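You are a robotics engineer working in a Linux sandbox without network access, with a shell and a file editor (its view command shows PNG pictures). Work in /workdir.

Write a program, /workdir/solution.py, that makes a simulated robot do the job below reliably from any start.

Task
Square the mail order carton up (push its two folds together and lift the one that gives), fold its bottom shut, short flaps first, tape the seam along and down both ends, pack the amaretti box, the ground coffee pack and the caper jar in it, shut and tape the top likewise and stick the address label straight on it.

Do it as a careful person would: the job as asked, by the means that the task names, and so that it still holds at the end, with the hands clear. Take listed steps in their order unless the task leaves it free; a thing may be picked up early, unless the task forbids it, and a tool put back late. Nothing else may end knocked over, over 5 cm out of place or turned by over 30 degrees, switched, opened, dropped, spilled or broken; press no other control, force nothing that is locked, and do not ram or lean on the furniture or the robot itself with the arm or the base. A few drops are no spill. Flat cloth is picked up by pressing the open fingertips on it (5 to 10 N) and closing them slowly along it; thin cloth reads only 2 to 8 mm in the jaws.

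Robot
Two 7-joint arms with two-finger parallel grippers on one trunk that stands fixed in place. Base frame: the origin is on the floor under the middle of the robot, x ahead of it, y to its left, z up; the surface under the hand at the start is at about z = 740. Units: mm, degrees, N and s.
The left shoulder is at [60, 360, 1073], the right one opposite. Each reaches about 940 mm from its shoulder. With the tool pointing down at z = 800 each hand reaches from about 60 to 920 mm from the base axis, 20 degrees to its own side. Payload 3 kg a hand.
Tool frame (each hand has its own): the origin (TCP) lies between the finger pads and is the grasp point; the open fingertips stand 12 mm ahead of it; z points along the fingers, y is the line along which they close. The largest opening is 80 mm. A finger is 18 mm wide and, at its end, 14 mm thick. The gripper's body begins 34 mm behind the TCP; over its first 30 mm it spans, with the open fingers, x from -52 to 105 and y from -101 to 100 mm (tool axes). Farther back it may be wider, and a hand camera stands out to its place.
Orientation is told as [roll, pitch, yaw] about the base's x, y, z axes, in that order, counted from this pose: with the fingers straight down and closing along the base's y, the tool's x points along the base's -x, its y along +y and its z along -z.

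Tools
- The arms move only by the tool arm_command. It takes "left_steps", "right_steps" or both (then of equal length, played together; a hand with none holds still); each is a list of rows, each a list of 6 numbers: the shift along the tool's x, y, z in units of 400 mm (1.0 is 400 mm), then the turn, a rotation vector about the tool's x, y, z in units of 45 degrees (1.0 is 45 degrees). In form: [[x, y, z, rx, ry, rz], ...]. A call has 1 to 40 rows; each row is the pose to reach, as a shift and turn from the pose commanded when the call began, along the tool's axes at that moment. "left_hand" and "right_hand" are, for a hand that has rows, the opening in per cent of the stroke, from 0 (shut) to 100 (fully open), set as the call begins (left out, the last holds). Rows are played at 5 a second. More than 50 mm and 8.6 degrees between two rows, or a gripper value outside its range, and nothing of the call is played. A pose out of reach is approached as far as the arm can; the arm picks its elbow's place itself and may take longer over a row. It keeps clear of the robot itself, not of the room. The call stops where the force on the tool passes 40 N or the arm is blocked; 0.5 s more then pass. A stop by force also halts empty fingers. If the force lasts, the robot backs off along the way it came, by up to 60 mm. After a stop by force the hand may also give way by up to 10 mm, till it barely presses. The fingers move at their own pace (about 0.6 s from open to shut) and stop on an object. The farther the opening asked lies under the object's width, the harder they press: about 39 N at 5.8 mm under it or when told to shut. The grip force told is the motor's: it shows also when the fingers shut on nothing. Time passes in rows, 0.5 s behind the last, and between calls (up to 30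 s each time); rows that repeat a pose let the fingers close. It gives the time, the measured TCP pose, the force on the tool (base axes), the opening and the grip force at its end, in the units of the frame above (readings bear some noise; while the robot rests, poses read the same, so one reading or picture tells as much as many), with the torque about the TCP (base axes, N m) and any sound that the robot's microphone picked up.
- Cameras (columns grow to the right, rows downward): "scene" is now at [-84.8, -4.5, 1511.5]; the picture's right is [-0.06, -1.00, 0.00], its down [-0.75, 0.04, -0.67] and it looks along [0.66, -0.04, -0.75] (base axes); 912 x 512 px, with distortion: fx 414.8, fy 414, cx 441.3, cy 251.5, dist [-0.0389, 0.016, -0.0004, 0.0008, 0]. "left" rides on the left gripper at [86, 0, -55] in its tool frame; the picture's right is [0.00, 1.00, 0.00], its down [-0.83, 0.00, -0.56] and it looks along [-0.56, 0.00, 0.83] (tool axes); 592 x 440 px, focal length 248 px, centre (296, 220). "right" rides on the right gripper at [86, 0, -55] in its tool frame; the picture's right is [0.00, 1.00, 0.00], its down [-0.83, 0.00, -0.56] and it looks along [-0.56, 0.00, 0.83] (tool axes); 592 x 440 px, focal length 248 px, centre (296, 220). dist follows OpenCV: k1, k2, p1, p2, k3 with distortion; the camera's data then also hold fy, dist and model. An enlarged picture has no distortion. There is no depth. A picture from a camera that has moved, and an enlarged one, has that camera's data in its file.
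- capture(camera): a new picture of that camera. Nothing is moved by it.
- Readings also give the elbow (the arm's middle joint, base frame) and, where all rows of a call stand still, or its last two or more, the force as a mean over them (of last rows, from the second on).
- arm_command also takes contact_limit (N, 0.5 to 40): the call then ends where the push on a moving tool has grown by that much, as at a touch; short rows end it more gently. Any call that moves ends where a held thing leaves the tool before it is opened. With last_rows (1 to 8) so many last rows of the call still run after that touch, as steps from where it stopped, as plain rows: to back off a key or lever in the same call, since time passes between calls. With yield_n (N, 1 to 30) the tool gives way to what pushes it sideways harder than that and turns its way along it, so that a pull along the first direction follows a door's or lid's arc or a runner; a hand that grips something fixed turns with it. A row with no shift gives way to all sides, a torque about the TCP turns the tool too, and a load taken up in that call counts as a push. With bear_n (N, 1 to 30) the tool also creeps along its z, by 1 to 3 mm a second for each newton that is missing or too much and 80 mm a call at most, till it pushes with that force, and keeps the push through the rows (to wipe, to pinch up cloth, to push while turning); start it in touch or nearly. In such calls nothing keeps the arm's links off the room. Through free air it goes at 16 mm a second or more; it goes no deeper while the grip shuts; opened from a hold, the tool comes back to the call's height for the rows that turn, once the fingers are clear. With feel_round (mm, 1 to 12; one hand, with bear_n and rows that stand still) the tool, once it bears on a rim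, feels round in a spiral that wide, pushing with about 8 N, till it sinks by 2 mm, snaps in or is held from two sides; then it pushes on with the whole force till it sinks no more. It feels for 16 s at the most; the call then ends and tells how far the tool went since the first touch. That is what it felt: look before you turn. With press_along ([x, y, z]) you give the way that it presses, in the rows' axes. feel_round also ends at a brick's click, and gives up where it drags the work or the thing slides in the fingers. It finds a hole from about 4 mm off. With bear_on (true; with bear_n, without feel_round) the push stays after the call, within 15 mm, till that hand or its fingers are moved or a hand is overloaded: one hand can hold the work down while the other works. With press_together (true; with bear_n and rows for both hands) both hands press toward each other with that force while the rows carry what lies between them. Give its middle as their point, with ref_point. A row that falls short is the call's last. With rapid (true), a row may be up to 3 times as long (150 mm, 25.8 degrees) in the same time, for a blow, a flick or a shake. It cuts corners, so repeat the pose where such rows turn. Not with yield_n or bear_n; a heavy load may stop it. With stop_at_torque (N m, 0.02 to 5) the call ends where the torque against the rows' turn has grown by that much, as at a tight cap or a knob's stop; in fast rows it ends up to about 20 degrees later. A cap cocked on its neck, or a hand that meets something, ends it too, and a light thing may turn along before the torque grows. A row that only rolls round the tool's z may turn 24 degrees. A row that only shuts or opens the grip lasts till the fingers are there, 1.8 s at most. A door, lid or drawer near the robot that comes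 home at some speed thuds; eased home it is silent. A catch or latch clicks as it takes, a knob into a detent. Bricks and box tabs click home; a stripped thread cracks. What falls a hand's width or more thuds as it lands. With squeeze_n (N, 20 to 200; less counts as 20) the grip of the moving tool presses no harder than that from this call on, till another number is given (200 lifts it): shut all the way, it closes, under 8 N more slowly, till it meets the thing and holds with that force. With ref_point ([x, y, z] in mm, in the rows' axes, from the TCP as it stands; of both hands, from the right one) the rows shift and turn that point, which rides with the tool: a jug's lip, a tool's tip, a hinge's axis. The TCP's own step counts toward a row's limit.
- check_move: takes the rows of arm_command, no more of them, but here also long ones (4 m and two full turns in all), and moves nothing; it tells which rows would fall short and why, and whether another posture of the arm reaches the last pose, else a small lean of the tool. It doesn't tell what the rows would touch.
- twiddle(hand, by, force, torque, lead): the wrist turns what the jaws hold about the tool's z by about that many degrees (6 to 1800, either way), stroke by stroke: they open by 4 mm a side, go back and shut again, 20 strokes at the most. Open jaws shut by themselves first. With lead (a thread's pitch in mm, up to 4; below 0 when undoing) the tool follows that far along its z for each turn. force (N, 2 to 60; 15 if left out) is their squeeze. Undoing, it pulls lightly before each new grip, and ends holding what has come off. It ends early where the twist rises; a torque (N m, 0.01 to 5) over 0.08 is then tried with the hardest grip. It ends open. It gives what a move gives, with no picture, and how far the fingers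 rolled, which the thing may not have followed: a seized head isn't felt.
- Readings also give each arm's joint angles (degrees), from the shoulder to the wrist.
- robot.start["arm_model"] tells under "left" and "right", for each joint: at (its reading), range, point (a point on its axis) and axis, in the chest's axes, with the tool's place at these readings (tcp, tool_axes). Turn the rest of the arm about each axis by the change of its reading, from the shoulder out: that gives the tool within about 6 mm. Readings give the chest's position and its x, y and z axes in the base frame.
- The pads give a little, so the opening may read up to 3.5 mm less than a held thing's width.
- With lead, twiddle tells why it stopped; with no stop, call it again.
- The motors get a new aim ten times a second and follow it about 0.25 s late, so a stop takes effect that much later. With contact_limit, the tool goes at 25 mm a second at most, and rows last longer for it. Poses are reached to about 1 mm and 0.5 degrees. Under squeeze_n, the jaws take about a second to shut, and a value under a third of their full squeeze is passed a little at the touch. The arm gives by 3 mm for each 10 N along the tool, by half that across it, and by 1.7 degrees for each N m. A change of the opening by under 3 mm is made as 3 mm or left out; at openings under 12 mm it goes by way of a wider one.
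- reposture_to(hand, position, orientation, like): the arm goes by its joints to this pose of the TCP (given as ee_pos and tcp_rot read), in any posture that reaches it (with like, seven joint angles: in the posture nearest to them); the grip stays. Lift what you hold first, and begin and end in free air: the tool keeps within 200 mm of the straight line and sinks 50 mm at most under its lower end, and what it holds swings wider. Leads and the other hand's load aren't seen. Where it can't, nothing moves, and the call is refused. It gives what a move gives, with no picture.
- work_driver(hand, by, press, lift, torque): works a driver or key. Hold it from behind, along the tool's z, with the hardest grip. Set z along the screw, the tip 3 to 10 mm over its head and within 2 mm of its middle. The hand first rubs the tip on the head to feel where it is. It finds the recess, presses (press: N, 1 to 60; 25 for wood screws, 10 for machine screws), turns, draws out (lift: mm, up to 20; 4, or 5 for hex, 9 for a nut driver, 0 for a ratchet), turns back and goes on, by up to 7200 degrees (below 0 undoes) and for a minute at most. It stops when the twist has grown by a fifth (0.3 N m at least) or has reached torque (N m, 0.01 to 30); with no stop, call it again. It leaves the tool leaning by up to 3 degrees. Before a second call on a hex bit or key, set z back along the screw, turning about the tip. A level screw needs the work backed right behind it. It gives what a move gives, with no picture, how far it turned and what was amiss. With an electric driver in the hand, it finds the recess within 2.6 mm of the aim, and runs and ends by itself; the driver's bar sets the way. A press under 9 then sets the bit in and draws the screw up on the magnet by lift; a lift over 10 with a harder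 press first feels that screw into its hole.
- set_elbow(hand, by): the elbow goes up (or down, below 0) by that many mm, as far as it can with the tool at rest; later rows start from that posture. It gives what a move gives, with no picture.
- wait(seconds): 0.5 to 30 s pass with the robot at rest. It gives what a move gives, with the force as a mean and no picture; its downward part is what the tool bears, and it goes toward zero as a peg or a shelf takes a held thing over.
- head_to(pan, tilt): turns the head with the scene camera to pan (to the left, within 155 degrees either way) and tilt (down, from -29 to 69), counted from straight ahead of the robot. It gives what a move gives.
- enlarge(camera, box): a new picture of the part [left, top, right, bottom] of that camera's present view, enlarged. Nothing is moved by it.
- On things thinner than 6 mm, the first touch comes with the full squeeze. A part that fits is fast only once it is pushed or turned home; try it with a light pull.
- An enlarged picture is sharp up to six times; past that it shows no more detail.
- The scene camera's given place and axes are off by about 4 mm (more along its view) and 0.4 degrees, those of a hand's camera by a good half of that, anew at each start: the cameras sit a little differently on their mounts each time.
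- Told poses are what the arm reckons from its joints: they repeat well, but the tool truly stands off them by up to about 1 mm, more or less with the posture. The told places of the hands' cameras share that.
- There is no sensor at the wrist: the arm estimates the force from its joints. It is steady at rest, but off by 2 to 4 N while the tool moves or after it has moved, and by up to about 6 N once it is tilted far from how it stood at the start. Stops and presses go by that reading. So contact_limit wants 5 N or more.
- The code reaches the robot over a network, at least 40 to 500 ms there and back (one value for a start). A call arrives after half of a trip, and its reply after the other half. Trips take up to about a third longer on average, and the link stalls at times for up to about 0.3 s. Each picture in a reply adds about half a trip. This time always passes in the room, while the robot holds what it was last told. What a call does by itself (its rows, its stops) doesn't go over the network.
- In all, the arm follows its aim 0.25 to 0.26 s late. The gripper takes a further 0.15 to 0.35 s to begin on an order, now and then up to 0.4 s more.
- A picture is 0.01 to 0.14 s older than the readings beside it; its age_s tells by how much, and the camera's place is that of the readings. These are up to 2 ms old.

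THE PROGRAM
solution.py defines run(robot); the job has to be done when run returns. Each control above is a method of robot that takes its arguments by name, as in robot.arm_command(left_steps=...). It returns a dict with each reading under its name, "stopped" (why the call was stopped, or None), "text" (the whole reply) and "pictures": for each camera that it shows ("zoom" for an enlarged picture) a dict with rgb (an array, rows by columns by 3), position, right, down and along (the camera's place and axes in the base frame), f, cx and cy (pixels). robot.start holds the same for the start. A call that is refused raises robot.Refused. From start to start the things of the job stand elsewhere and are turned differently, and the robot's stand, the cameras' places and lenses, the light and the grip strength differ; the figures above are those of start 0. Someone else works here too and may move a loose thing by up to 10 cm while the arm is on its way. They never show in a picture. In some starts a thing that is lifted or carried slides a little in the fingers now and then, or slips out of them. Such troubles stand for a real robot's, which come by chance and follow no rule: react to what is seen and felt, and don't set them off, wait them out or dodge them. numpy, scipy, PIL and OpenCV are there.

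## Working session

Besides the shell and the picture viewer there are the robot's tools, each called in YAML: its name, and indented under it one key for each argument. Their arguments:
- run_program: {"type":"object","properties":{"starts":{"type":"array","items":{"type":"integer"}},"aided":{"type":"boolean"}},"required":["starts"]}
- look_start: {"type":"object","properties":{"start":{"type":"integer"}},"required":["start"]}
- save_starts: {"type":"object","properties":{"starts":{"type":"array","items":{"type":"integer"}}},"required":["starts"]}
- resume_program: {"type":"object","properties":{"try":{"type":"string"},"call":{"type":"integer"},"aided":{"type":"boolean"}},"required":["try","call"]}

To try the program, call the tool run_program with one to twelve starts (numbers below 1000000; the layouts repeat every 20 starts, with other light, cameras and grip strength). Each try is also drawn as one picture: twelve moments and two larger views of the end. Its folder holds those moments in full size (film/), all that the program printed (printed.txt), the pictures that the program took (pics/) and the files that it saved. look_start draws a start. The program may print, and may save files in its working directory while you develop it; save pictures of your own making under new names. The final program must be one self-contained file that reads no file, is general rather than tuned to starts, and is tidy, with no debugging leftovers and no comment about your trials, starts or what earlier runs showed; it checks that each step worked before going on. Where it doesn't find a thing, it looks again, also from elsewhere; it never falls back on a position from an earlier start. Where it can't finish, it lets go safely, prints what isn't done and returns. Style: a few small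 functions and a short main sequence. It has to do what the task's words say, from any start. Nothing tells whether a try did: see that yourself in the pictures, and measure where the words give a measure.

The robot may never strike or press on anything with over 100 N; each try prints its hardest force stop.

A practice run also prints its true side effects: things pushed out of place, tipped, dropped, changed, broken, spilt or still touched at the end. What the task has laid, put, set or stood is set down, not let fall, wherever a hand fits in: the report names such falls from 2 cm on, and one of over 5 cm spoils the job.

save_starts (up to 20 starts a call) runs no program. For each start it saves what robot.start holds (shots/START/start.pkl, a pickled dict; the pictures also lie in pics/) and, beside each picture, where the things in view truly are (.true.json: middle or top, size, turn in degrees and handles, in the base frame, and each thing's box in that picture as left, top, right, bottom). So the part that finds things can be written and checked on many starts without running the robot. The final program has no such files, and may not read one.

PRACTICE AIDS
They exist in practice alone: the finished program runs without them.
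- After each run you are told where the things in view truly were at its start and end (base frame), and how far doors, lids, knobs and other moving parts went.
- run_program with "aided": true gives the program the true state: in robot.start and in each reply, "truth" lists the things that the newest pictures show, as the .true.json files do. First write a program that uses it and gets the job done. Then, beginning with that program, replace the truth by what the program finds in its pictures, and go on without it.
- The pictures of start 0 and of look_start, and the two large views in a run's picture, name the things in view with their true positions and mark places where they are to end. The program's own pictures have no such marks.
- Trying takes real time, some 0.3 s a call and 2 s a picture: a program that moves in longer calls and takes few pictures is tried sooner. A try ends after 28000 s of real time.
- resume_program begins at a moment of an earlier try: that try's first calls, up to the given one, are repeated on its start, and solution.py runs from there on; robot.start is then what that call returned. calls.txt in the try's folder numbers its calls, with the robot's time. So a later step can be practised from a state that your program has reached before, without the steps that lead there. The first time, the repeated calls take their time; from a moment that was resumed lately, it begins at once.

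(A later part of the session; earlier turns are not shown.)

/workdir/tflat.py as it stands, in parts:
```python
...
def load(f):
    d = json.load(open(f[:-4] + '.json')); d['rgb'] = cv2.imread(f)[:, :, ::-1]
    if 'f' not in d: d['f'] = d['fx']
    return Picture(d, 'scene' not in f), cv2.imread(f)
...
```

```bash
cd /workdir; sed -n '420,445p' runs/103_start127/log.txt | sed 's/  */ /g; s/bbf.*rw=[0-9]*//' | cut -c1-150; ls runs/103_start127/p3[0-2]*png; python3 -c "
import pickle; d=pickle.load(open('runs/103_start127/after_splay_top.pkl','rb')); print(d['goods'])"
```

```text
[309] pick_good:778 t=700 l p[676. 78.3 787.6] r[ 0 0 -111] F[-2.3 -0.9 1.5] T[ 19 -26 0] o47.5 g19 e1236 
[310] carrying:796 t=701 l p[676.3 78.8 817.3] r[ 0 0 -111] F[-1.7 -1.8 -1.4] T[ 16 -14 -11] o47.5 g18 e1252 
[311] carrying:797 t=703 l p[675.8 78.4 971.1] r[ 0 0 -111] F[-1.3 0.1 -2. ] T[1 3 3] o47.5 g19 e1311 
[312] lower_into_carton:1412 t=708 l p[ 597.7 -141. 925.6] r[ 0 0 15] F[-1.4 -3.4 -3.7] T[ 32 -12 -10] o47.5 g19 e1252 
[313] lower_into_carton:1413 t=714 l p[ 618.8 -134.2 824.5] r[ 1 0 16] F[-1.4 -0.9 3.8] T[45 -2 2] o47.5 g19 e1195 stopped in row 25 (left hand): the 
[314] lower_into_carton:1415 t=717 l p[ 619. -133.8 822.6] r[ 1 0 16] F[-3.9 0.3 10. ] T[ 49 -20 19] o56.5 g0 e1195 
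[315] lower_into_carton:1417 t=719 l p[ 619. -132.4 878.5] r[ 0 0 16] F[-1.1 -1.7 1.2] T[ 23 -11 -18] o56.5 g0 e1222 
[316] is_packed:1400 t=720 l p[ 618.8 -134.5 969.2] r[ 0 0 16] F[-2. -2.7 0.4] T[ 32 -22 -1] o56.5 g0 e1253 
[317] picture left  C[ 568. -163. 797.] yaw 15.5 
 shows green 0.14 (233)
[318] search:586 t=723 l p[773.9 139.7 990.2] r[ 0 0 -20] F[-0.8 -1.1 1.6] T[13 -4 -1] o56.5 g0 e1255 
[319] picture left btf=-52 fbf=90 ftf=-52 ltf=0 rbf=89 rtf=-1 rw=87 I[565.0, -164.0, 748.0] 16.0 
[320] search:586 t=725 l p[689.7 172.2 990.2] r[ 0 0 -20] F[-0.5 -1. -0.1] T[19 -9 1] o56.5 g0 e1332 
[321] picture left btf=-52 fbf=90 ftf=-52 ltf=0 rbf=89 rtf=-1 rw=87 I[565.0, -164.0, 748.0] 16.0 
[322] search:586 t=727 l p[812.1 243.8 990.2] r[ 0 0 -20] F[-0.9 -1.9 0.1] T[ 15 -14 9] o56.5 g0 e1237 
[323] picture left btf=-52 ftf=-52 ltf=0 rtf=-1 rw=87 I[565.0, -164.0, 748.0] 16.0 
[324] search:586 t=729 l p[736.8 37.7 989.5] r[ 0 0 -20] F[-2. -1.5 -0.2] T[ 30 -11 4] o56.5 g0 e1252 
[325] picture left  I[565.0, -164.0, 748.0] 16.0 
[326] search:586 t=731 l p[803.1 129.4 989.8] r[ 0 0 -20] F[-0.9 -2. 0.4] T[ 24 -11 -6] o56.5 g0 e1208 
[327] picture left btf=-52 fbf=90 ftf=-52 ltf=0 rbf=89 rtf=-1 rw=87 I[565.0, -164.0, 748.0] 16.0 
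[328] search:586 t=733 l p[595.3 205.6 989.1] r[ 0 0 -20] F[-2.1 -0.4 0.8] T[29 -1 -9] o56.5 g0 e1377 
[329] picture left btf=-52 fbf=90 ftf=-52 ltf=0 rbf=89 rtf=-1 rw=87 I[565.0, -164.0, 748.0] 16.0 
!! TROUBLE <run_path>.Trouble: the caper jar is not to be seen
[330] picture scene btf=-52 fbf=90 ftf=-52 ltf=0 rbf=89 rtf=-1 rw=87 I[565.0, -164.0, 748.0] 16.0 
[331] let_go:509 t=737 l p[595.5 205.6 989.6] r[ 0 0 -20] F[-2.1 -0.7 1. ] T[ 33 -4 -12] o68.5 g0 e1376 
[332] let_go:510 t=739 l p[ 595.1 206. 1049.1] r[ 0 0 -20] F[-2.6 -2.5 0.8] T[ 31 -14 -4] o68.5 g0 e1385 
runs/103_start127/p301_right.png
runs/103_start127/p304_left.png
runs/103_start127/p306_left.png
runs/103_start127/p317_left.png
runs/103_start127/p319_left.png
runs/103_start127/p321_left.png
runs/103_start127/p323_left.png
runs/103_start127/p325_left.png
runs/103_start127/p327_left.png
runs/103_start127/p329_left.png
{'amaretti box': (550, 160, 0.0), 'ground coffee pack': (np.float64(680.4644775390625), np.float64(83.3487319946289), np.float64(61.86519088745118)), 'caper jar': (np.float64(774.0642700195312), np.float64(141.3594970703125), np.float64(35.19842643737792))}
```

```bash
cd /workdir && ls && wc -l src/*.py && cat mk.sh && cat ed.py
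```

```text
__pycache__
chk.py
chk2.py
chk3.py
cls.py
cstat.py
dev.py
drift.py
ed.py
geo.py
kin.py
last.sh
lay.py
lays.py
lg.sh
lib0.py
lq.sh
main.py
mk.sh
mont.py
off.py
pic.py
pics
pv.py
runs
scan_extra.py
shots
solution.py
src
src_054
src_055
src_057
src_062
src_065
src_070
src_072
src_073
src_074
src_087
src_090
src_095
start0
t1.py
t10.py
t2.py
t3.py
t4.py
t5.py
t6.py
t7.py
t8.py
t9.py
tab.py
tcast.py
tcast2.py
tclear.py
tdraw.py
tendpic.py
tends.py
tfit.py
tflat.py
tgoods.py
tgrey.py
tgun.py
tl.sh
tlab.py
tmask.py
tnear.py
tover.py
tplaces.py
tplan.py
tr.sh
tscene.py
tshow.py
tslip.py
tspot.py
tv1.py
tv2.py
tv3.py
tv4.py
tv5.py
tv6.py
tv7.py
tv8.py
tv9.py
tyaw.py
v
variants.py
  174 src/a_geometry.py
  210 src/b_vision.py
  135 src/c_motion.py
  231 src/d_plan.py
  804 src/e_steps.py
   28 src/f_main.py
 1582 total
#!/bin/bash
# mk.sh [until] [from_run after_step]: builds solution.py with the dev overlay
cd /workdir; cat src/[a-f]_*.py > main.py; cat main.py dev.py > solution.py
echo "UNTIL='${1:-}'" >> solution.py
if [ -n "$2" ]; then C=$(grep -- "-- done $3 at" runs/$2/log.txt | awk '{print $NF}'); echo "FROM=('$2','$3'); CALL0=$C" >> solution.py; echo "resume $2 call $C"; else echo "FROM=None; CALL0=0" >> solution.py; fi
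[ -f extra.py ] && cat extra.py >> solution.py
python3 -m py_compile solution.py
V, M, P, E, F, G = ['/workdir/src/%s.py' % n for n in ('b_vision', 'c_motion', 'd_plan', 'e_steps', 'f_main', 'a_geometry')]
def sub(f, a, b, n=1):
    s = open(f).read(); assert s.count(a) == n, (s.count(a), a); open(f, 'w').write(s.replace(a, b))
def cut(f, a, b, new):
    s = open(f).read(); i = s.index(a); j = s.index(b, i + 1) if b else len(s); open(f, 'w').write(s[:i] + new + s[j:])
```

```bash
cd /workdir && cat src/a_geometry.py src/b_vision.py
```

```text
"""Sets up a mail order carton, packs it, tapes it and labels it. Lengths are in mm, angles in degrees."""
from contextlib import contextmanager, suppress
from dataclasses import dataclass

import cv2
import numpy as np
from scipy.spatial.transform import Rotation

X, Y, Z = np.eye(3)
LEFT, RIGHT = "left", "right"
SIDE = {LEFT: 1, RIGHT: -1}
DOWN = np.diag([-1.0, 1.0, -1.0])  # tool axes with the fingers down, closing along y
TABLE = 740
TIP = 12  # from the TCP to the fingertips

# The carton: half its length and width between the creases, its walls' and flaps' height.
LENGTH, WIDTH, WALL, FLAP = 112, 76.5, 112, 75
GOODS = {  # colour, size, and the opening to ask for a grip that leaves no dent
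    "amaretti box": ("red", (100, 52, 50), 47.5),
    "ground coffee pack": ("green", (90, 48, 45), 41),
    "caper jar": ("gold", (52, 52, 60), 34),
}


class Trouble(Exception):
    """A step did not go as it should."""


class OutOfReach(Trouble):
    """An arm fell short of its aim."""


class GivenUp(Exception):
    """A step went wrong time and again."""


def require(condition, complaint):
    if not condition:
        raise Trouble(complaint)


# ---------------------------------------------------------------- geometry

def sin(angle):
    return np.sin(np.radians(angle))


def cos(angle):
    return np.cos(np.radians(angle))


def wrap(angle, period=360, around=0):
    return (angle - around + period / 2) % period - period / 2 + around


def turn(axis, angle):
    return Rotation.from_rotvec(np.multiply(axis, angle), degrees=True).as_matrix()


def rotvec(matrix):
    return Rotation.from_matrix(matrix).as_rotvec(degrees=True)


def distance(a, b):
    return np.linalg.norm(np.subtract(a, b), axis=-1)


@dataclass(frozen=True)
class Place:
    """A point of the table and a heading; its own coordinates are along, across (to the left) and up."""
    x: float
    y: float
    yaw: float = 0.0

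    @property
    def xy(self):
        return np.array([self.x, self.y])

    @property
    def axes(self):
        c, s = cos(self.yaw), sin(self.yaw)
        return np.array([[c, -s, 0], [s, c, 0], [0, 0, 1]])

    def world(self, points):
        return np.asarray(points) @ self.axes.T + (self.x, self.y, TABLE)

    def local(self, points):
        return (np.asarray(points) - (self.x, self.y, TABLE)) @ self.axes

    def moved(self, along=0, across=0, yaw=0):
        return Place(*self.world((along, across, 0))[:2], self.yaw + yaw)

    def pose(self, along, across, up, yaw=0, roll=0, pitch=0):
        """The tool pose here: fingers down, turned by yaw, then leaned about this place's own axes."""
        return self.world((along, across, up)), self.axes @ turn(Y, pitch) @ turn(X, roll) @ turn(Z, yaw) @ DOWN


def between(a, b, count):
    return [Place(*values) for values in np.linspace((a.x, a.y, a.yaw), (b.x, b.y, b.yaw), count)]


def offset(pose, shift=(0, 0, 0), tool=(0, 0, 0)):
    """The pose shifted along the base's axes and along its own."""
    return pose[0] + shift + pose[1] @ tool, pose[1]


def block(along, across, up):
    """The points of a lattice; with two values each, the corners of a block."""
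    return np.array([(a, b, c) for a in along for b in across for c in up], float)


def disc(radius, up, along=0, across=0):
    return np.array([(along + radius * cos(a), across + radius * sin(a), z) for a in range(0, 360, 15) for z in up])


def patch(along, across):
    """Points spread over a rectangle."""
    return block(*(np.linspace(a, b, int((b - a) / 12) + 2) for a, b in (along, across)), [0])


def gap(points, place, along, across):
    """How far the nearest of the points lies outside a rectangle of that place (below 0: inside)."""
    low, high = np.transpose([along, across])
    out = np.abs(place.local(points)[:, :2] - (low + high) / 2) - (high - low) / 2
    return (np.linalg.norm(np.maximum(out, 0), axis=1) + np.minimum(out.max(axis=1), 0)).min()


# ---------------------------------------------------------------- shapes, each a list of convex parts

def carton_shape(shear, short=0, long=0, upright=False):
    """The standing carton, its upper flaps folded in by these angles; upright: on its shut bottom."""
    base, lower = (2, 90) if upright else (FLAP, 0)
    slant = np.array([cos(shear), sin(shear), 0])
    parts = []
    for side in (1, -1):
        end = side * (LENGTH - 2) * X, (WIDTH - 4) * slant, side * np.cross(slant, Z), short, 4
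        flank = side * WIDTH * slant, (LENGTH - 3.5) * X, side * Y, long, 0
        for middle, half, out, upper, sunk in (end, flank):
            corners = middle + block((-1, 1), (-1.7, 1.7), [0]) @ (half, out, Z)
            sheets = [(base + sunk, FLAP * (-cos(lower) * Z - sin(lower) * out)),
                      (base, WALL * Z),
                      (base + WALL - sunk, FLAP * (cos(upper) * Z - sin(upper) * out))]
            parts += [np.r_[corners, corners + extent] + level * Z for level, extent in sheets]
    return parts


def lying_shape(shear):
    """The carton on its front wall; the bottom flaps point across, the left fold lies ahead."""
    rest = np.array([0, -FLAP - WALL / 2, WIDTH * sin(shear) + 3.5])
    return [part @ turn(X, 90) + rest for part in carton_shape(shear)]


def middle_height(tip):
    """Of the carton with its bottom shut, tipped so far from bottom up."""
    return 94.7 * abs(cos(tip)) + 114 * abs(sin(tip))


def tipped_shape(tip):
    tip = 90 * round(tip / 90)
    return [(part - middle_height(0) * Z) @ turn(Y, -tip) + middle_height(tip) * Z for part in carton_shape(90, 90, 90)]


def good_shape(name):
    length, width, height = GOODS[name][1]
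    if name == "caper jar":
        return [disc(19.5, (height - 9, height))]  # its lid
    return [block((-length / 2, length / 2), (-width / 2, width / 2), (0, height))]


def label_shape(up):
    return [block((-57, 57), (-38, 38), [up])]


GUN_SHAPE = [disc(35, [56], 36.5, 10), block((-153, -22), (-27.5, -7.5), (9, 37))]  # its red hub and handle


# ---------------------------------------------------------------- vision

# A colour is a list of blocks in log(red/green), log(blue/green), log(brightness) and the first two's sum,
# each counted from the table's grey. Red and green have paler blocks for where a lamp glares on them.
ANY = (-9, 9)
CARD, TAPE = ((0.08, 0.3), (-0.52, -0.15), ANY, (-9, 0.015)), ((0.27, 0.7), (-9, -0.52), ANY, ANY)
SHADED_CARD = (0.08, 0.22), (-0.2, -0.06), (-0.7, 9), (-9, 0.06)
COLOURS = {
    "card": [CARD],
    "tape": [TAPE],
    "carton": [CARD, SHADED_CARD, TAPE],
    "red": [((0.9, 9), ANY, ANY, ANY), ((0.55, 9), (-0.45, 9), ANY, ANY), ((0.2, 9), (-0.07, 9), (0, 9), ANY)],
    "green": [((-9, -0.13), (-0.6, 0.1), ANY, ANY), ((-9, -0.05), (-0.2, 0.06), (0.3, 0.72), ANY)],
    "gold": [((0.08, 0.36), (-9, -0.52), ANY, ANY)],
    "white": [((-0.12, 0.12), (-0.2, 0.15), (0.72, 9), ANY)],
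    "table": [((-0.08, 0.08), (-0.1, 0.1), (-0.7, 0.6), ANY)],
}
FINGER_ROW = 280  # in a hand's picture, the fingers show below this row


class Picture:
    """A camera's picture with its colour cast taken out; grey is about how that camera shows the table."""

    def __init__(self, data, on_hand, grey=None):
        self.origin = np.array(data["position"], float)
        self.axes = np.array([data["right"], data["down"], data["along"]], float)
        self.lens = np.array([[data["f"], 0, data["cx"]], [0, data.get("fy") or data["f"], data["cy"]], [0, 0, 1]])
        rgb = np.ascontiguousarray(data["rgb"][:, :, :3])
        if data.get("dist") is not None:
            rgb = cv2.undistort(rgb, self.lens, np.array(data["dist"], float))
        red, green, blue = np.moveaxis(np.log(cv2.GaussianBlur(rgb.astype(np.float32), (0, 0), 0.8) + 4), 2, 0)
        tones = np.dstack([red - green, blue - green, green, red + blue - 2 * green])
        samples = tones[::4, ::4].reshape(-1, 4)
        samples = samples[(samples[:, 2] > 3.3) & (samples[:, 2] < 4.8)]
        if grey is None:  # take the commonest tone
            some = samples[::25]
            grey = some[(distance(some[:, None, :2], some[:, :2]) < 0.12).sum(axis=1).argmax()]
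        for radius in (0.2, 0.12, 0.08, 0.05):
            near = samples[distance(samples[:, :2], grey[:2]) < radius]
            grey = np.median(near, axis=0) if len(near) else grey
        self.grey, self.tones = grey, tones - grey
        self.tones[rgb.min(axis=2) > 215] *= 0, 0, 1, 0  # what is overexposed is white
        self.open = np.ones(green.shape, bool)
        self.open[FINGER_ROW:] = not on_hand
        self.print_size = 7 if on_hand else 3

    def mask(self, colour):
        bounds = np.array(COLOURS[colour], float).swapaxes(1, 2)
        return np.any([cv2.inRange(self.tones, low.copy(), high.copy()) for low, high in bounds], axis=0)

    def carton_mask(self, has_bottom):
        """Card and tape, with all that they enclose if it has a bottom, else without the shaded table inside."""
        mask = self.mask("carton").astype(np.uint8)
        if not has_bottom:
            return (mask > 0) & (self.tones[:, :, 2] > -0.7)
        outlines = cv2.findContours(cv2.medianBlur(mask, 3), cv2.RETR_EXTERNAL, cv2.CHAIN_APPROX_SIMPLE)[0]
        return cv2.drawContours(mask, outlines, -1, 1, cv2.FILLED) > 0

    def pixels(self, points):
        seen = (points - self.origin) @ self.axes.T @ self.lens.T
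        return seen[:, :2] / np.maximum(seen[:, 2:], 20)

    def tones_at(self, points):
        return cv2.remap(self.tones, self.pixels(points).astype(np.float32)[None], None, cv2.INTER_NEAREST)[0]

    def shows(self, colour, points):
        """Tells for each of these points whether the picture has the colour there."""
        pixels = self.pixels(points).astype(np.float32)[None]
        return cv2.remap(self.mask(colour).astype(np.uint8), pixels, None, cv2.INTER_NEAREST)[0] > 0

    def points(self, pixels, up):
        """Where these pixels lie, if that is so high over the table."""
        rays = np.c_[pixels, np.ones(len(pixels))] @ np.linalg.inv(self.lens).T @ self.axes
        return self.origin + rays * ((TABLE + up - self.origin[2]) / np.minimum(rays[:, 2:], -0.05))

    def draw(self, parts, place):
        canvas = np.zeros(self.open.shape, np.uint8)
        for part in parts:
            corners = np.round(self.pixels(place.world(part)) * 16).astype(np.int32)
            cv2.fillConvexPoly(canvas, cv2.convexHull(corners), 1, shift=4)
        return canvas

    def blobs(self, colour):
        """The convex outlines of the patches of a colour, largest first. Pale print counts with a patch."""
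        mask = self.mask(colour).astype(np.uint8)
        if colour in ("red", "green"):
            reach = np.ones((self.print_size,) * 2)
            mask |= cv2.dilate(cv2.medianBlur(mask, 3), reach) & (self.tones[:, :, 2] > 0.6) & ~self.mask("card")
            mask = cv2.morphologyEx(mask, cv2.MORPH_CLOSE, reach)
        mask = cv2.medianBlur(mask, 7 if colour == "card" else 3)
        outlines = cv2.findContours(mask, cv2.RETR_EXTERNAL, cv2.CHAIN_APPROX_NONE)[0]
        return sorted((cv2.convexHull(o)[:, 0] for o in outlines if len(o) > 12), key=cv2.contourArea, reverse=True)

    def footprint(self, outline, up):
        """The place, length and width of the least rectangle round an outline at that height."""
        (x, y), (length, width), yaw = cv2.minAreaRect(self.points(outline, up)[:, :2].astype(np.float32))
        if width > length:
            length, width, yaw = width, length, yaw + 90
        return Place(x, y, wrap(yaw, 180)), length, width

    def filled(self, outlines):
        canvas = np.zeros(self.open.shape, np.uint8)
        for outline in outlines:
            cv2.fillConvexPoly(canvas, outline, 1)
        return canvas > 0

    def fit(self, mask, shape, place, angles=(), step=8.0):
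        """Shifts, turns and folds shape(*angles) till it covers the mask best. Gives place, angles and the match."""
        gain = cv2.GaussianBlur(np.where(mask, 1, -1).astype(np.float32), (0, 0), 1.5) * self.open

        def drawn(values):
            return self.draw(shape(*values[3:]), Place(*values[:3]))

        def score(values):
            return gain[drawn(values) > 0].sum()

        values = np.array([place.x, place.y, place.yaw, *angles], float)
        best = score(values)
        moves = np.diag([1, 1] + [0.6] * (len(values) - 2))
        while step > 0.2:
            before = best
            for move in (*moves, *-moves):
                while (trial := score(values + step * move)) > best:
                    values, best = values + step * move, trial
            step = step if best > before else step / 2
        inside = drawn(values)
        near = (cv2.dilate(inside, np.ones((15, 15))) > 0) & self.open
        match = (mask & (inside > 0))[near].sum() / max((mask | (inside > 0))[near].sum(), 1)
        return Place(*values[:3]), values[3:], match


def find_block(picture, colour, parts, wanted):
    """The place of a one-coloured convex thing, among the patches that wanted(place) accepts; or None."""
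    found = []
    low, high = parts[0].min(axis=0), parts[0].max(axis=0)
    for outline in picture.blobs(colour):
        place, length, width = picture.footprint(outline, (low[2] + high[2]) / 2)
        if wanted(place) and 0.7 < length / (high - low)[0] < 1.9 and 0.7 < width / (high - low)[1] < 2.6:
            mask = picture.filled([outline])
            found += [picture.fit(mask, lambda: parts, place.moved(yaw=yaw)) for yaw in (0, 60, -60)]
    place, _, match = max(found, key=lambda fit: fit[2], default=(None, None, 0))
    return Place(place.x, place.y, wrap(place.yaw, 180)) if match > 0.72 else None


def find_good(picture, name, wanted):
    return find_block(picture, GOODS[name][0], good_shape(name), wanted)


def find_label(picture, wanted, up=75):
    return find_block(picture, "white", label_shape(up), wanted)


def shows_handle(picture, gun):
    return picture.shows("red", gun.world(patch((-130, -90), (-20, -12)) + 33 * Z)).mean() > 0.5


def find_gun(picture, wanted):
    found = []
    outlines = [o for o in picture.blobs("red") if wanted(picture.footprint(o, 30)[0])]
    for outline in outlines:
        hub, length, width = picture.footprint(outline, 56)
        if 42 < width and length < 95:
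            for yaw in range(-180, 180, 30):
                guess = Place(hub.x, hub.y, yaw).moved(-37, -10)
                found.append(picture.fit(picture.filled(outlines), lambda: GUN_SHAPE, guess))
    place, _, match = max(found, key=lambda fit: fit[2], default=(None, None, 0))
    return Place(place.x, place.y, wrap(place.yaw)) if match > 0.72 and shows_handle(picture, place) else None


def find_gun_handle(picture, wanted):
    """The middle of the handle, heading for the roll, on whichever side the gun lies."""
    for outline in picture.blobs("red"):
        handle, length, width = picture.footprint(outline, 32)
        if wanted(handle) and 105 < length < 175 and width < 60:
            ends = handle, handle.moved(yaw=180)
            shares = [picture.shows("tape", end.world(patch((70, 180), (-80, 80)) + 50 * Z)).mean() for end in ends]
            if max(shares) > 0.08:
                return ends[np.argmax(shares)]
    return None


def find_flat_carton(picture, wanted):
    for outline in picture.blobs("card"):
        place, length, width = picture.footprint(outline, 8)
        if wanted(place) and abs(length - 375) < 50 and abs(width - 262) < 50:
            place = Place(place.x, place.y, wrap(place.yaw, 180, 80))
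            place, _, match = picture.fit(picture.mask("card"), lambda: lying_shape(2), place)
            if match > 0.8:
                return place
    return None


def find_table(picture):
    """The x of the table's front edge, the y of its left one, and points along the foot of the leaflet behind."""
    xs, ys = np.arange(200, 1200, 4), np.arange(-700, 700, 4)
    pixels = picture.pixels(block(xs, ys, [TABLE])).astype(np.float32).reshape(len(xs), len(ys), 2)

    def plan(colour):
        mask = cv2.remap(picture.mask(colour).astype(np.uint8), pixels, None, cv2.INTER_NEAREST)
        return cv2.morphologyEx(mask, cv2.MORPH_OPEN, np.ones((5, 5)))

    _, patches, sizes, _ = cv2.connectedComponentsWithStats(plan("table"))
    top = patches == 1 + sizes[1:, cv2.CC_STAT_AREA].argmax()
    front = np.percentile(xs[top[:, top.any(axis=0)].argmax(axis=0)], 20) + 10
    left = np.median(ys[::-1][top[abs(xs - front - 200) < 150, ::-1].argmax(axis=1)]) - 10
    paper = plan("white") * (xs > front + 340)[:, None]
    paper[-1] = 1
    return front, left, np.c_[xs[paper.argmax(axis=0)], ys, np.full(len(ys), TABLE)][(ys < 0)][::4]
```

```bash
cd /workdir && cat src/c_motion.py src/d_plan.py
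```

```text
# ---------------------------------------------------------------- motion

HOME = {LEFT: (np.array([450, 420, 1100]), DOWN), RIGHT: (np.array([450, -560, 1100]), DOWN)}
EASY_POSTURE = [0, -20, 0, 135, 0, 65, 10]  # joint angles with the elbow up
MID_YAW = {LEFT: -65, RIGHT: 55}  # the middle of each wrist's range


def coordinates(hand, pose):
    """A pose as position, lean and yaw; going straight between these keeps the wrist in its range."""
    position, axes = pose
    hinge = np.cross(-Z, axes[:, 2])
    lean = hinge / max(np.linalg.norm(hinge), 1e-9) * np.degrees(np.arccos(np.clip(-axes[2, 2], -1, 1)))
    return np.r_[position, lean, wrap(rotvec(turn(lean, -1) @ axes @ DOWN)[2], 360, MID_YAW[hand])]


class Robot:
    """The robot's controls, in terms of tool poses (position, axes) in the base frame."""

    def __init__(self, controls):
        self.controls, self.state = controls, controls.start
        self.aim = {hand: self.pose(hand) for hand in SIDE}
        self.camera_error = {hand: np.zeros(3) for hand in SIDE}  # in tool axes
        self.greys = {camera: Picture(data, camera in SIDE).grey for camera, data in self.state["pictures"].items()}

    def call(self, control, **arguments):
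        try:
            self.state = {**self.state, **getattr(self.controls, control)(**arguments)}
        except self.controls.Refused as refusal:
            raise Trouble(f"{control} was refused: {refusal}") from refusal

    def read(self, hand, reading):
        return np.array(self.state[f"{hand}_{reading}"], float)

    def pose(self, hand):
        turned = Rotation.from_euler("xyz", self.read(hand, "tcp_rot"), degrees=True).as_matrix()
        return self.read(hand, "ee_pos"), turned @ DOWN

    def force(self, hand):
        self.call("wait", seconds=0.5)
        return self.read(hand, "ft_force")

    def holds(self, hand):
        return self.read(hand, "finger_force") > 2 and self.read(hand, "opening") > 15

    def picture(self, camera):
        picture = Picture(self.controls.capture(camera=camera)["pictures"][camera], camera in SIDE, self.greys[camera])
        if camera in SIDE:
            picture.origin -= self.aim[camera][1] @ self.camera_error[camera]
        return picture

    def steps(self, hand, poses):
        position, axes = self.aim[hand]
        rows = [np.r_[(p - position) @ axes / 400, rotvec(axes.T @ a) / 45].tolist() for p, a in poses]
        return {hand + "_steps": rows}

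    def reaches(self, hand, *poses):
        return "fall short" not in self.controls.check_move(**self.steps(hand, poses))["text"]

    def play(self, paths, step=45, grip=None, **options):
        """Takes the hands through their poses together, in rows of that step. Tells if a touch ended it."""
        legs = np.array([[coordinates(hand, pose) for pose in (self.aim[hand], *path)] for hand, path in paths.items()])
        rows = []
        for start, end in zip(legs.swapaxes(0, 1), legs.swapaxes(0, 1)[1:]):
            swing = distance(start[:, 3:6], end[:, 3:6]) + abs(start[:, 6] - end[:, 6])
            count = max(distance(start[:, :3], end[:, :3]).max() / step, swing.max() / np.clip(step / 2, 3, 8), 0.5)
            rows += list(np.linspace(start, end, int(np.ceil(count)) + 1)[1:])
        if grip is not None:
            options.update({hand + "_hand": min(grip / 0.8, 100) for hand in paths})
        for first in range(0, len(rows), 40):
            for index, hand in enumerate(paths):
                poses = [(row[index, :3], turn(row[index, 3:6], 1) @ turn(Z, row[index, 6]) @ DOWN)
                         for row in rows[first:first + 40]]
                options.update(self.steps(hand, poses))
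                self.aim[hand] = poses[-1]
            self.call("arm_command", **options)
            short = max(self.settle(hand) for hand in paths)
            if self.state["stopped"]:
                require("contact_limit" in options, f"the arm was stopped: {self.state['stopped']}")
                return True
            if short > 15 and "bear_n" not in options:
                raise OutOfReach("a pose is out of reach")
        return False

    def settle(self, hand):
        """Takes the reached pose for the aim where the arm fell short of it, and tells by how much."""
        position, axes = self.pose(hand)
        shift, swing = distance(position, self.aim[hand][0]), np.linalg.norm(rotvec(axes.T @ self.aim[hand][1]))
        force, torque = (np.linalg.norm(self.read(hand, "ft_" + load)) for load in ("force", "torque"))
        if self.state["stopped"] or shift > 2.5 + 0.35 * force or swing > 2 + 2 * torque:
            self.aim[hand] = position, axes
            return shift + swing
        return 0

    def move(self, hand, *poses, **options):
        return self.play({hand: poses}, **options)

    def shift(self, hand, by, **options):
        return self.move(hand, offset(self.aim[hand], by), **options)

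    def both(self, pose_of, *waypoints, **options):
        return self.play({hand: [pose_of(hand, *point) for point in waypoints] for hand in SIDE}, **options)

    def grip(self, opening, *hands, **options):
        """Sets the opening and tells the narrowest one reached."""
        self.play({hand: [self.aim[hand]] * 8 for hand in hands}, grip=opening, **options)
        return min(self.read(hand, "opening") for hand in hands)

    def rest(self, *hands):
        """Lifts the hands and takes them aside. An arm that falls short, or ends twisted, goes by its joints."""
        lifted = {hand: offset(self.aim[hand], max(0, 1060 - self.aim[hand][0][2]) * Z) for hand in hands}
        with suppress(OutOfReach):
            self.play({hand: [lifted[hand], HOME[hand]] for hand in hands})
        for hand in hands:
            home, twist = HOME[hand][0], max(abs(self.read(hand, "joint angles")[[2, 4]]))
            if distance(self.aim[hand][0], home) > 10 or twist > 30:
                self.call("reposture_to", hand=hand, position=home.tolist(), orientation=[0, 0, 0], like=EASY_POSTURE)
                self.aim[hand] = self.pose(hand)

    def let_go(self):
        """Opens both hands a little, draws them back along their fingers and takes them aside."""
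        for hand in SIDE:
            with suppress(Trouble):
                self.grip(self.read(hand, "opening") + 12, hand)
                self.move(hand, offset(self.aim[hand], 15 * Z, -45 * Z), step=10)
        for hand in SIDE:
            with suppress(Trouble):
                self.rest(hand)


def from_side(place, hand, along, out, up, lean):
    """The pose with the fingertips that far out on the hand's own side, spread lengthwise, leaning in from there."""
    side = SIDE[hand]
    return offset(place.pose(along, side * out, up, yaw=-90 * side, roll=-lean * side), tool=-TIP * Z)


# ---------------------------------------------------------------- where things are, and where to work

SHOULDER = {LEFT: (60, 360), RIGHT: (60, -360)}
REACH = 775  # from the shoulder, with the fingers down
CARRY = 230  # the TCP's height over the table with goods in the hand


@dataclass
class Bench:
    """What is known of the table and the things on it."""
    front: float
    left: float
    leaflet: np.ndarray
    carton: Place
    gun: Place
    label: Place
    goods: dict
    spot: Place = None  # where the carton is turned over and packed
    taping: Place = None  # where it is taped
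    stray_gun: Place = None  # where the gun lies since it slipped out of the hand
    upright: bool = False  # its bottom is no longer up

    @property
    def rim(self):
        """The height of the upper flaps' creases."""
        return WALL if self.upright else FLAP + WALL

    def carton_points(self):
        return self.carton.world(patch((-114, 114), (-78, 78)))

    def feeder_points(self):
        return self.label.world(np.r_[patch((-42, 85), (-60, 60)), patch((-57, -42), (-38, 38))])

    def gun_points(self):
        parts = disc(54, [0], 36, 10), patch((-153, -22), (-28, -6)), patch((90, 153), (-62, -15))
        return self.gun.world(np.concatenate(parts))

    def low_points(self, without):
        """The feeder and the other goods."""
        others = [good_points(name, place) for name, place in self.goods.items() if name != without]
        return np.concatenate([self.feeder_points(), *others])


def good_points(name, place):
    length, width, _ = GOODS[name][1]
    if name == "caper jar":
        return place.world(disc(width / 2, [0]))
    return place.world(patch((-length / 2, length / 2), (-width / 2, width / 2)))


def spare_reach(hand, place, along=0, across=0):
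    return REACH - distance(place.world((along, across, 0))[:2], SHOULDER[hand])


def within_reach(hand, place, up):
    """The place itself, or the nearest one that the hand can get over at that height."""
    way, limit = place.xy - SHOULDER[hand], np.sqrt((REACH - 56) ** 2 - (up - 100) ** 2) + 75
    return Place(*(SHOULDER[hand] + way * min(1, limit / np.linalg.norm(way))), place.yaw)


def search(finder, what, robot, hand, near, up):
    """Finds a thing with a hand's camera: from over where it should be, then from round about."""
    for along, across in ((0, 0), (-90, 0), (0, 110), (0, -110), (60, 0), (-190, 0)):
        with suppress(OutOfReach):
            robot.move(hand, within_reach(hand, near.moved(along, across), up).pose(0, 0, up))
            if (found := finder(robot.picture(hand))) is not None:
                return found
    raise Trouble(f"the {what} is not to be seen")


def within(place, radius):
    return lambda other: distance(other.xy, place.xy) < radius


def sight_flat_carton(robot, near, yaw=0):
    def finder(picture):
        return find_flat_carton(picture, within(near, 200))
    return search(finder, "flat carton", robot, RIGHT, Place(near.x, near.y, yaw).moved(-10), 370)


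def calibrate(robot, near):
    """Sights the flat carton from opposite sides: half the difference is the error of the right hand's camera."""
    first = sight_flat_carton(robot, near)
    second = sight_flat_carton(robot, first, yaw=180)
    error = np.r_[first.xy - second.xy, 0] / 2
    require(np.linalg.norm(error) < 10, "the flat carton has been moved")
    robot.camera_error[RIGHT] += error @ DOWN
    return Place(*(first.xy - error[:2]), first.yaw)


def sight_shape(robot, bench, shape, guesses, up):
    """Fits shape(*angles) to the carton from that high over it. Keeps its place and gives the angles."""
    def finder(picture):
        mask = picture.carton_mask(bench.upright)
        fits = [picture.fit(mask, shape, bench.carton, angles, step=16) for angles in guesses]
        place, fitted, match = max(fits, key=lambda fit: fit[2])
        return (place, fitted) if match > 0.76 else None
    viewpoint = Place(*bench.carton.xy, wrap(bench.carton.yaw, 90)).moved(-55)
    bench.carton, fitted = search(finder, "carton", robot, RIGHT, viewpoint, up)
    return fitted


def sight_carton(robot, bench, shear=90, short=0, long=0):
    """Measures the standing carton, starting from these angles of its walls and upper flaps."""
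    def shape(*angles):
        return carton_shape(*angles, bench.upright)
    return sight_shape(robot, bench, shape, [(shear, short, long)], bench.rim + 285)


def survey(robot):
    """Looks the table over with the head's camera, whose aim is checked by a hand's."""
    for pan, tilt in ((-10, 48), (-20, 42), (5, 42)):
        robot.rest(LEFT, RIGHT)
        robot.call("head_to", pan=pan, tilt=tilt)
        picture = robot.picture("scene")
        front, left, _ = find_table(picture)

        def on_table(place):
            return front < place.x < front + 620 and -1000 < place.y < left

        rough = find_flat_carton(picture, on_table)
        if rough is None:
            continue
        carton = calibrate(robot, rough)
        rays = [place.world(8 * Z) - picture.origin for place in (rough, carton)]
        error = np.cross(*rays) / np.prod(np.linalg.norm(rays, axis=1))
        picture.axes = picture.axes @ Rotation.from_rotvec(error).as_matrix().T
        goods = {name: find_good(picture, name, lambda place: on_table(place) and place.y > carton.y) for name in GOODS}
        gun = find_gun(picture, lambda place: on_table(place) and place.y < carton.y)
        label = find_label(picture, on_table)
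        if None not in (gun, label, *goods.values()):
            return Bench(*find_table(picture), carton, gun, label, goods)
    raise Trouble("not all the things of the job are to be seen")


def choose_stand(bench, room_for_work, yaws):
    """A place with room for the standing carton, for the hands at its short flaps and for the work to be done."""
    feeder, gun = bench.feeder_points(), bench.gun_points()

    def merit(place):
        room = min(room_for_work(place, feeder), place.x - bench.front - 90,
                   max(spare_reach(LEFT, place, 189) + 60, spare_reach(RIGHT, place, 189) + 40),
                   gap(bench.leaflet, place, (-165, 165), (-120, 120)), gap(feeder, place, (0, 190), (-40, 40)),
                   gap(gun, place, (-100, 100), (-190, 190)))
        return min(room, 12) - 0.04 * distance(place.xy, (555, -170)) - 0.1 * place.yaw

    return max((Place(x, y, yaw) for x in range(505, 660, 5) for y in range(-260, -40, 5) for yaw in yaws), key=merit)


def room_to_pack(place, feeder):
    """Both hands have to get beside the carton, and the left one into it."""
    return min(spare_reach(LEFT, place, 53, 15), spare_reach(LEFT, place, 0, -43),
               gap(feeder, place, (-115, 115), (-185, 185)))


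def room_to_tape(place, feeder):
    """The right wrist and the gun's handle have to keep their distance from the shoulder at either end."""
    near, far, handle = distance(place.world([(-390, -195, 0), (140, -195, 0), (-420, 0, 0)])[:, :2], SHOULDER[RIGHT])
    return min((near - 220) / 3, 760 - far, handle - 85, spare_reach(LEFT, place, -70),
               gap(feeder, place, (-115, 115), (-150, 150)), gap(feeder, place, (-90, -45), (0, 220)))


def opening_zones(start, flat):
    """The rectangles that the flat carton slides through, and that the hands need at its folds."""
    slide = [(place, (-188, 188), (-134, 134)) for place in between(start, flat, 5)[1:]]
    hands = [(flat, sorted((side * 185, side * out)), (-half, half))
             for side in (1, -1) for out, half in ((245, 103), (322, 15))]
    return slide + hands


def choose_flat_place(bench, tolerance):
    """Where the flat carton has room to be opened and stood up; its own place if that is nearly as good."""
    start = bench.carton
    fixed = np.concatenate([bench.feeder_points(), bench.gun_points(), bench.leaflet])

    def merit(flat):
        wrist = flat.world((0, 376, 0))  # as the left hand takes the carton by its bottom flap
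        reach = spare_reach(LEFT, flat, 205), spare_reach(LEFT, flat) + 55, spare_reach(LEFT, flat, 0, 111)
        room = min(min(reach) + 20, flat.x - bench.front - 80, wrist[0] - 155, 3 * (35 - abs(flat.yaw - 87)))
        if room > -10:
            room = min(room, *(gap(fixed, *zone) for zone in opening_zones(start, flat)))
        return min(room, 25) - 0.01 * distance(flat.xy, (570, -215)) - 0.1 * abs(flat.yaw - 90)

    places = (Place(x, y, yaw) for x in range(510, 680, 15) for y in range(-345, -60, 15) for yaw in range(60, 116, 5))
    best = max(places, key=merit)
    return start if merit(start) > min(merit(best) - tolerance, 10) else best


def body_room(points, grasp):
    """The room that tall things at these points leave for the hand's body and its camera."""
    return min(gap(points, grasp, (-20, 20), (-101, 101)), gap(points, grasp, (-110, 54), (-16, 16)))


def grasp_room(bench, name, grasp, boxed):
    """The room for a hand at this grasp; boxed: with the open carton at its spot."""
    half = GOODS[name][1][1] / 2 + 33
    room = gap(bench.low_points(name), grasp, (-9, 9), (-half, half))
    return min(room, body_room(bench.spot.world(patch((-118, 118), (-143, 143))), grasp)) if boxed else room


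def choose_grasp(bench, name, hand, boxed=False):
    """The best place for the hand over one of the goods, and the room it has."""
    place, is_round, boxed = bench.goods[name], name == "caper jar", boxed or bench.upright
    yaws = [yaw for yaw in place.yaw + np.arange(-360, 361, 15 if is_round else 180) if -200 < SIDE[hand] * yaw < 45]
    shifts = [0] if boxed or is_round else range(-36, 37, 6)
    best = max((Place(*place.moved(shift).xy, yaw) for shift in shifts for yaw in yaws),
               key=lambda grasp: min(grasp_room(bench, name, grasp, boxed), 15)
               - 0.15 * distance(grasp.xy, place.xy) - 0.01 * abs(SIDE[hand] * grasp.yaw + 45))
    return best, grasp_room(bench, name, best, boxed)


def choose_hand(place):
    return LEFT if spare_reach(LEFT, place) > min(spare_reach(RIGHT, place), -5) else RIGHT


def choose_parking(bench, name, hand, zones):
    """A free place for one of the goods, out of these zones."""
    others = bench.low_points(name)

    def merit(place):
        own = good_points(name, place)
        room = min(spare_reach(LEFT, place) - 40, spare_reach(hand, place) + 15,
                   place.x - bench.front - 60, bench.left - place.y - 60,
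                   grasp_room(bench, name, place, True), gap(others, place, (-70, 70), (-70, 70)),
                   gap(bench.leaflet, place, (-130, 130), (-130, 130)), *(gap(own, *zone) for zone in zones))
        return min(room, 25) - 0.02 * distance(place.xy, bench.goods[name].xy)

    places = (Place(x, y, yaw) for x in range(400, 800, 30) for y in range(40, 420, 30) for yaw in (0, -90))
    return max(places, key=merit)
```

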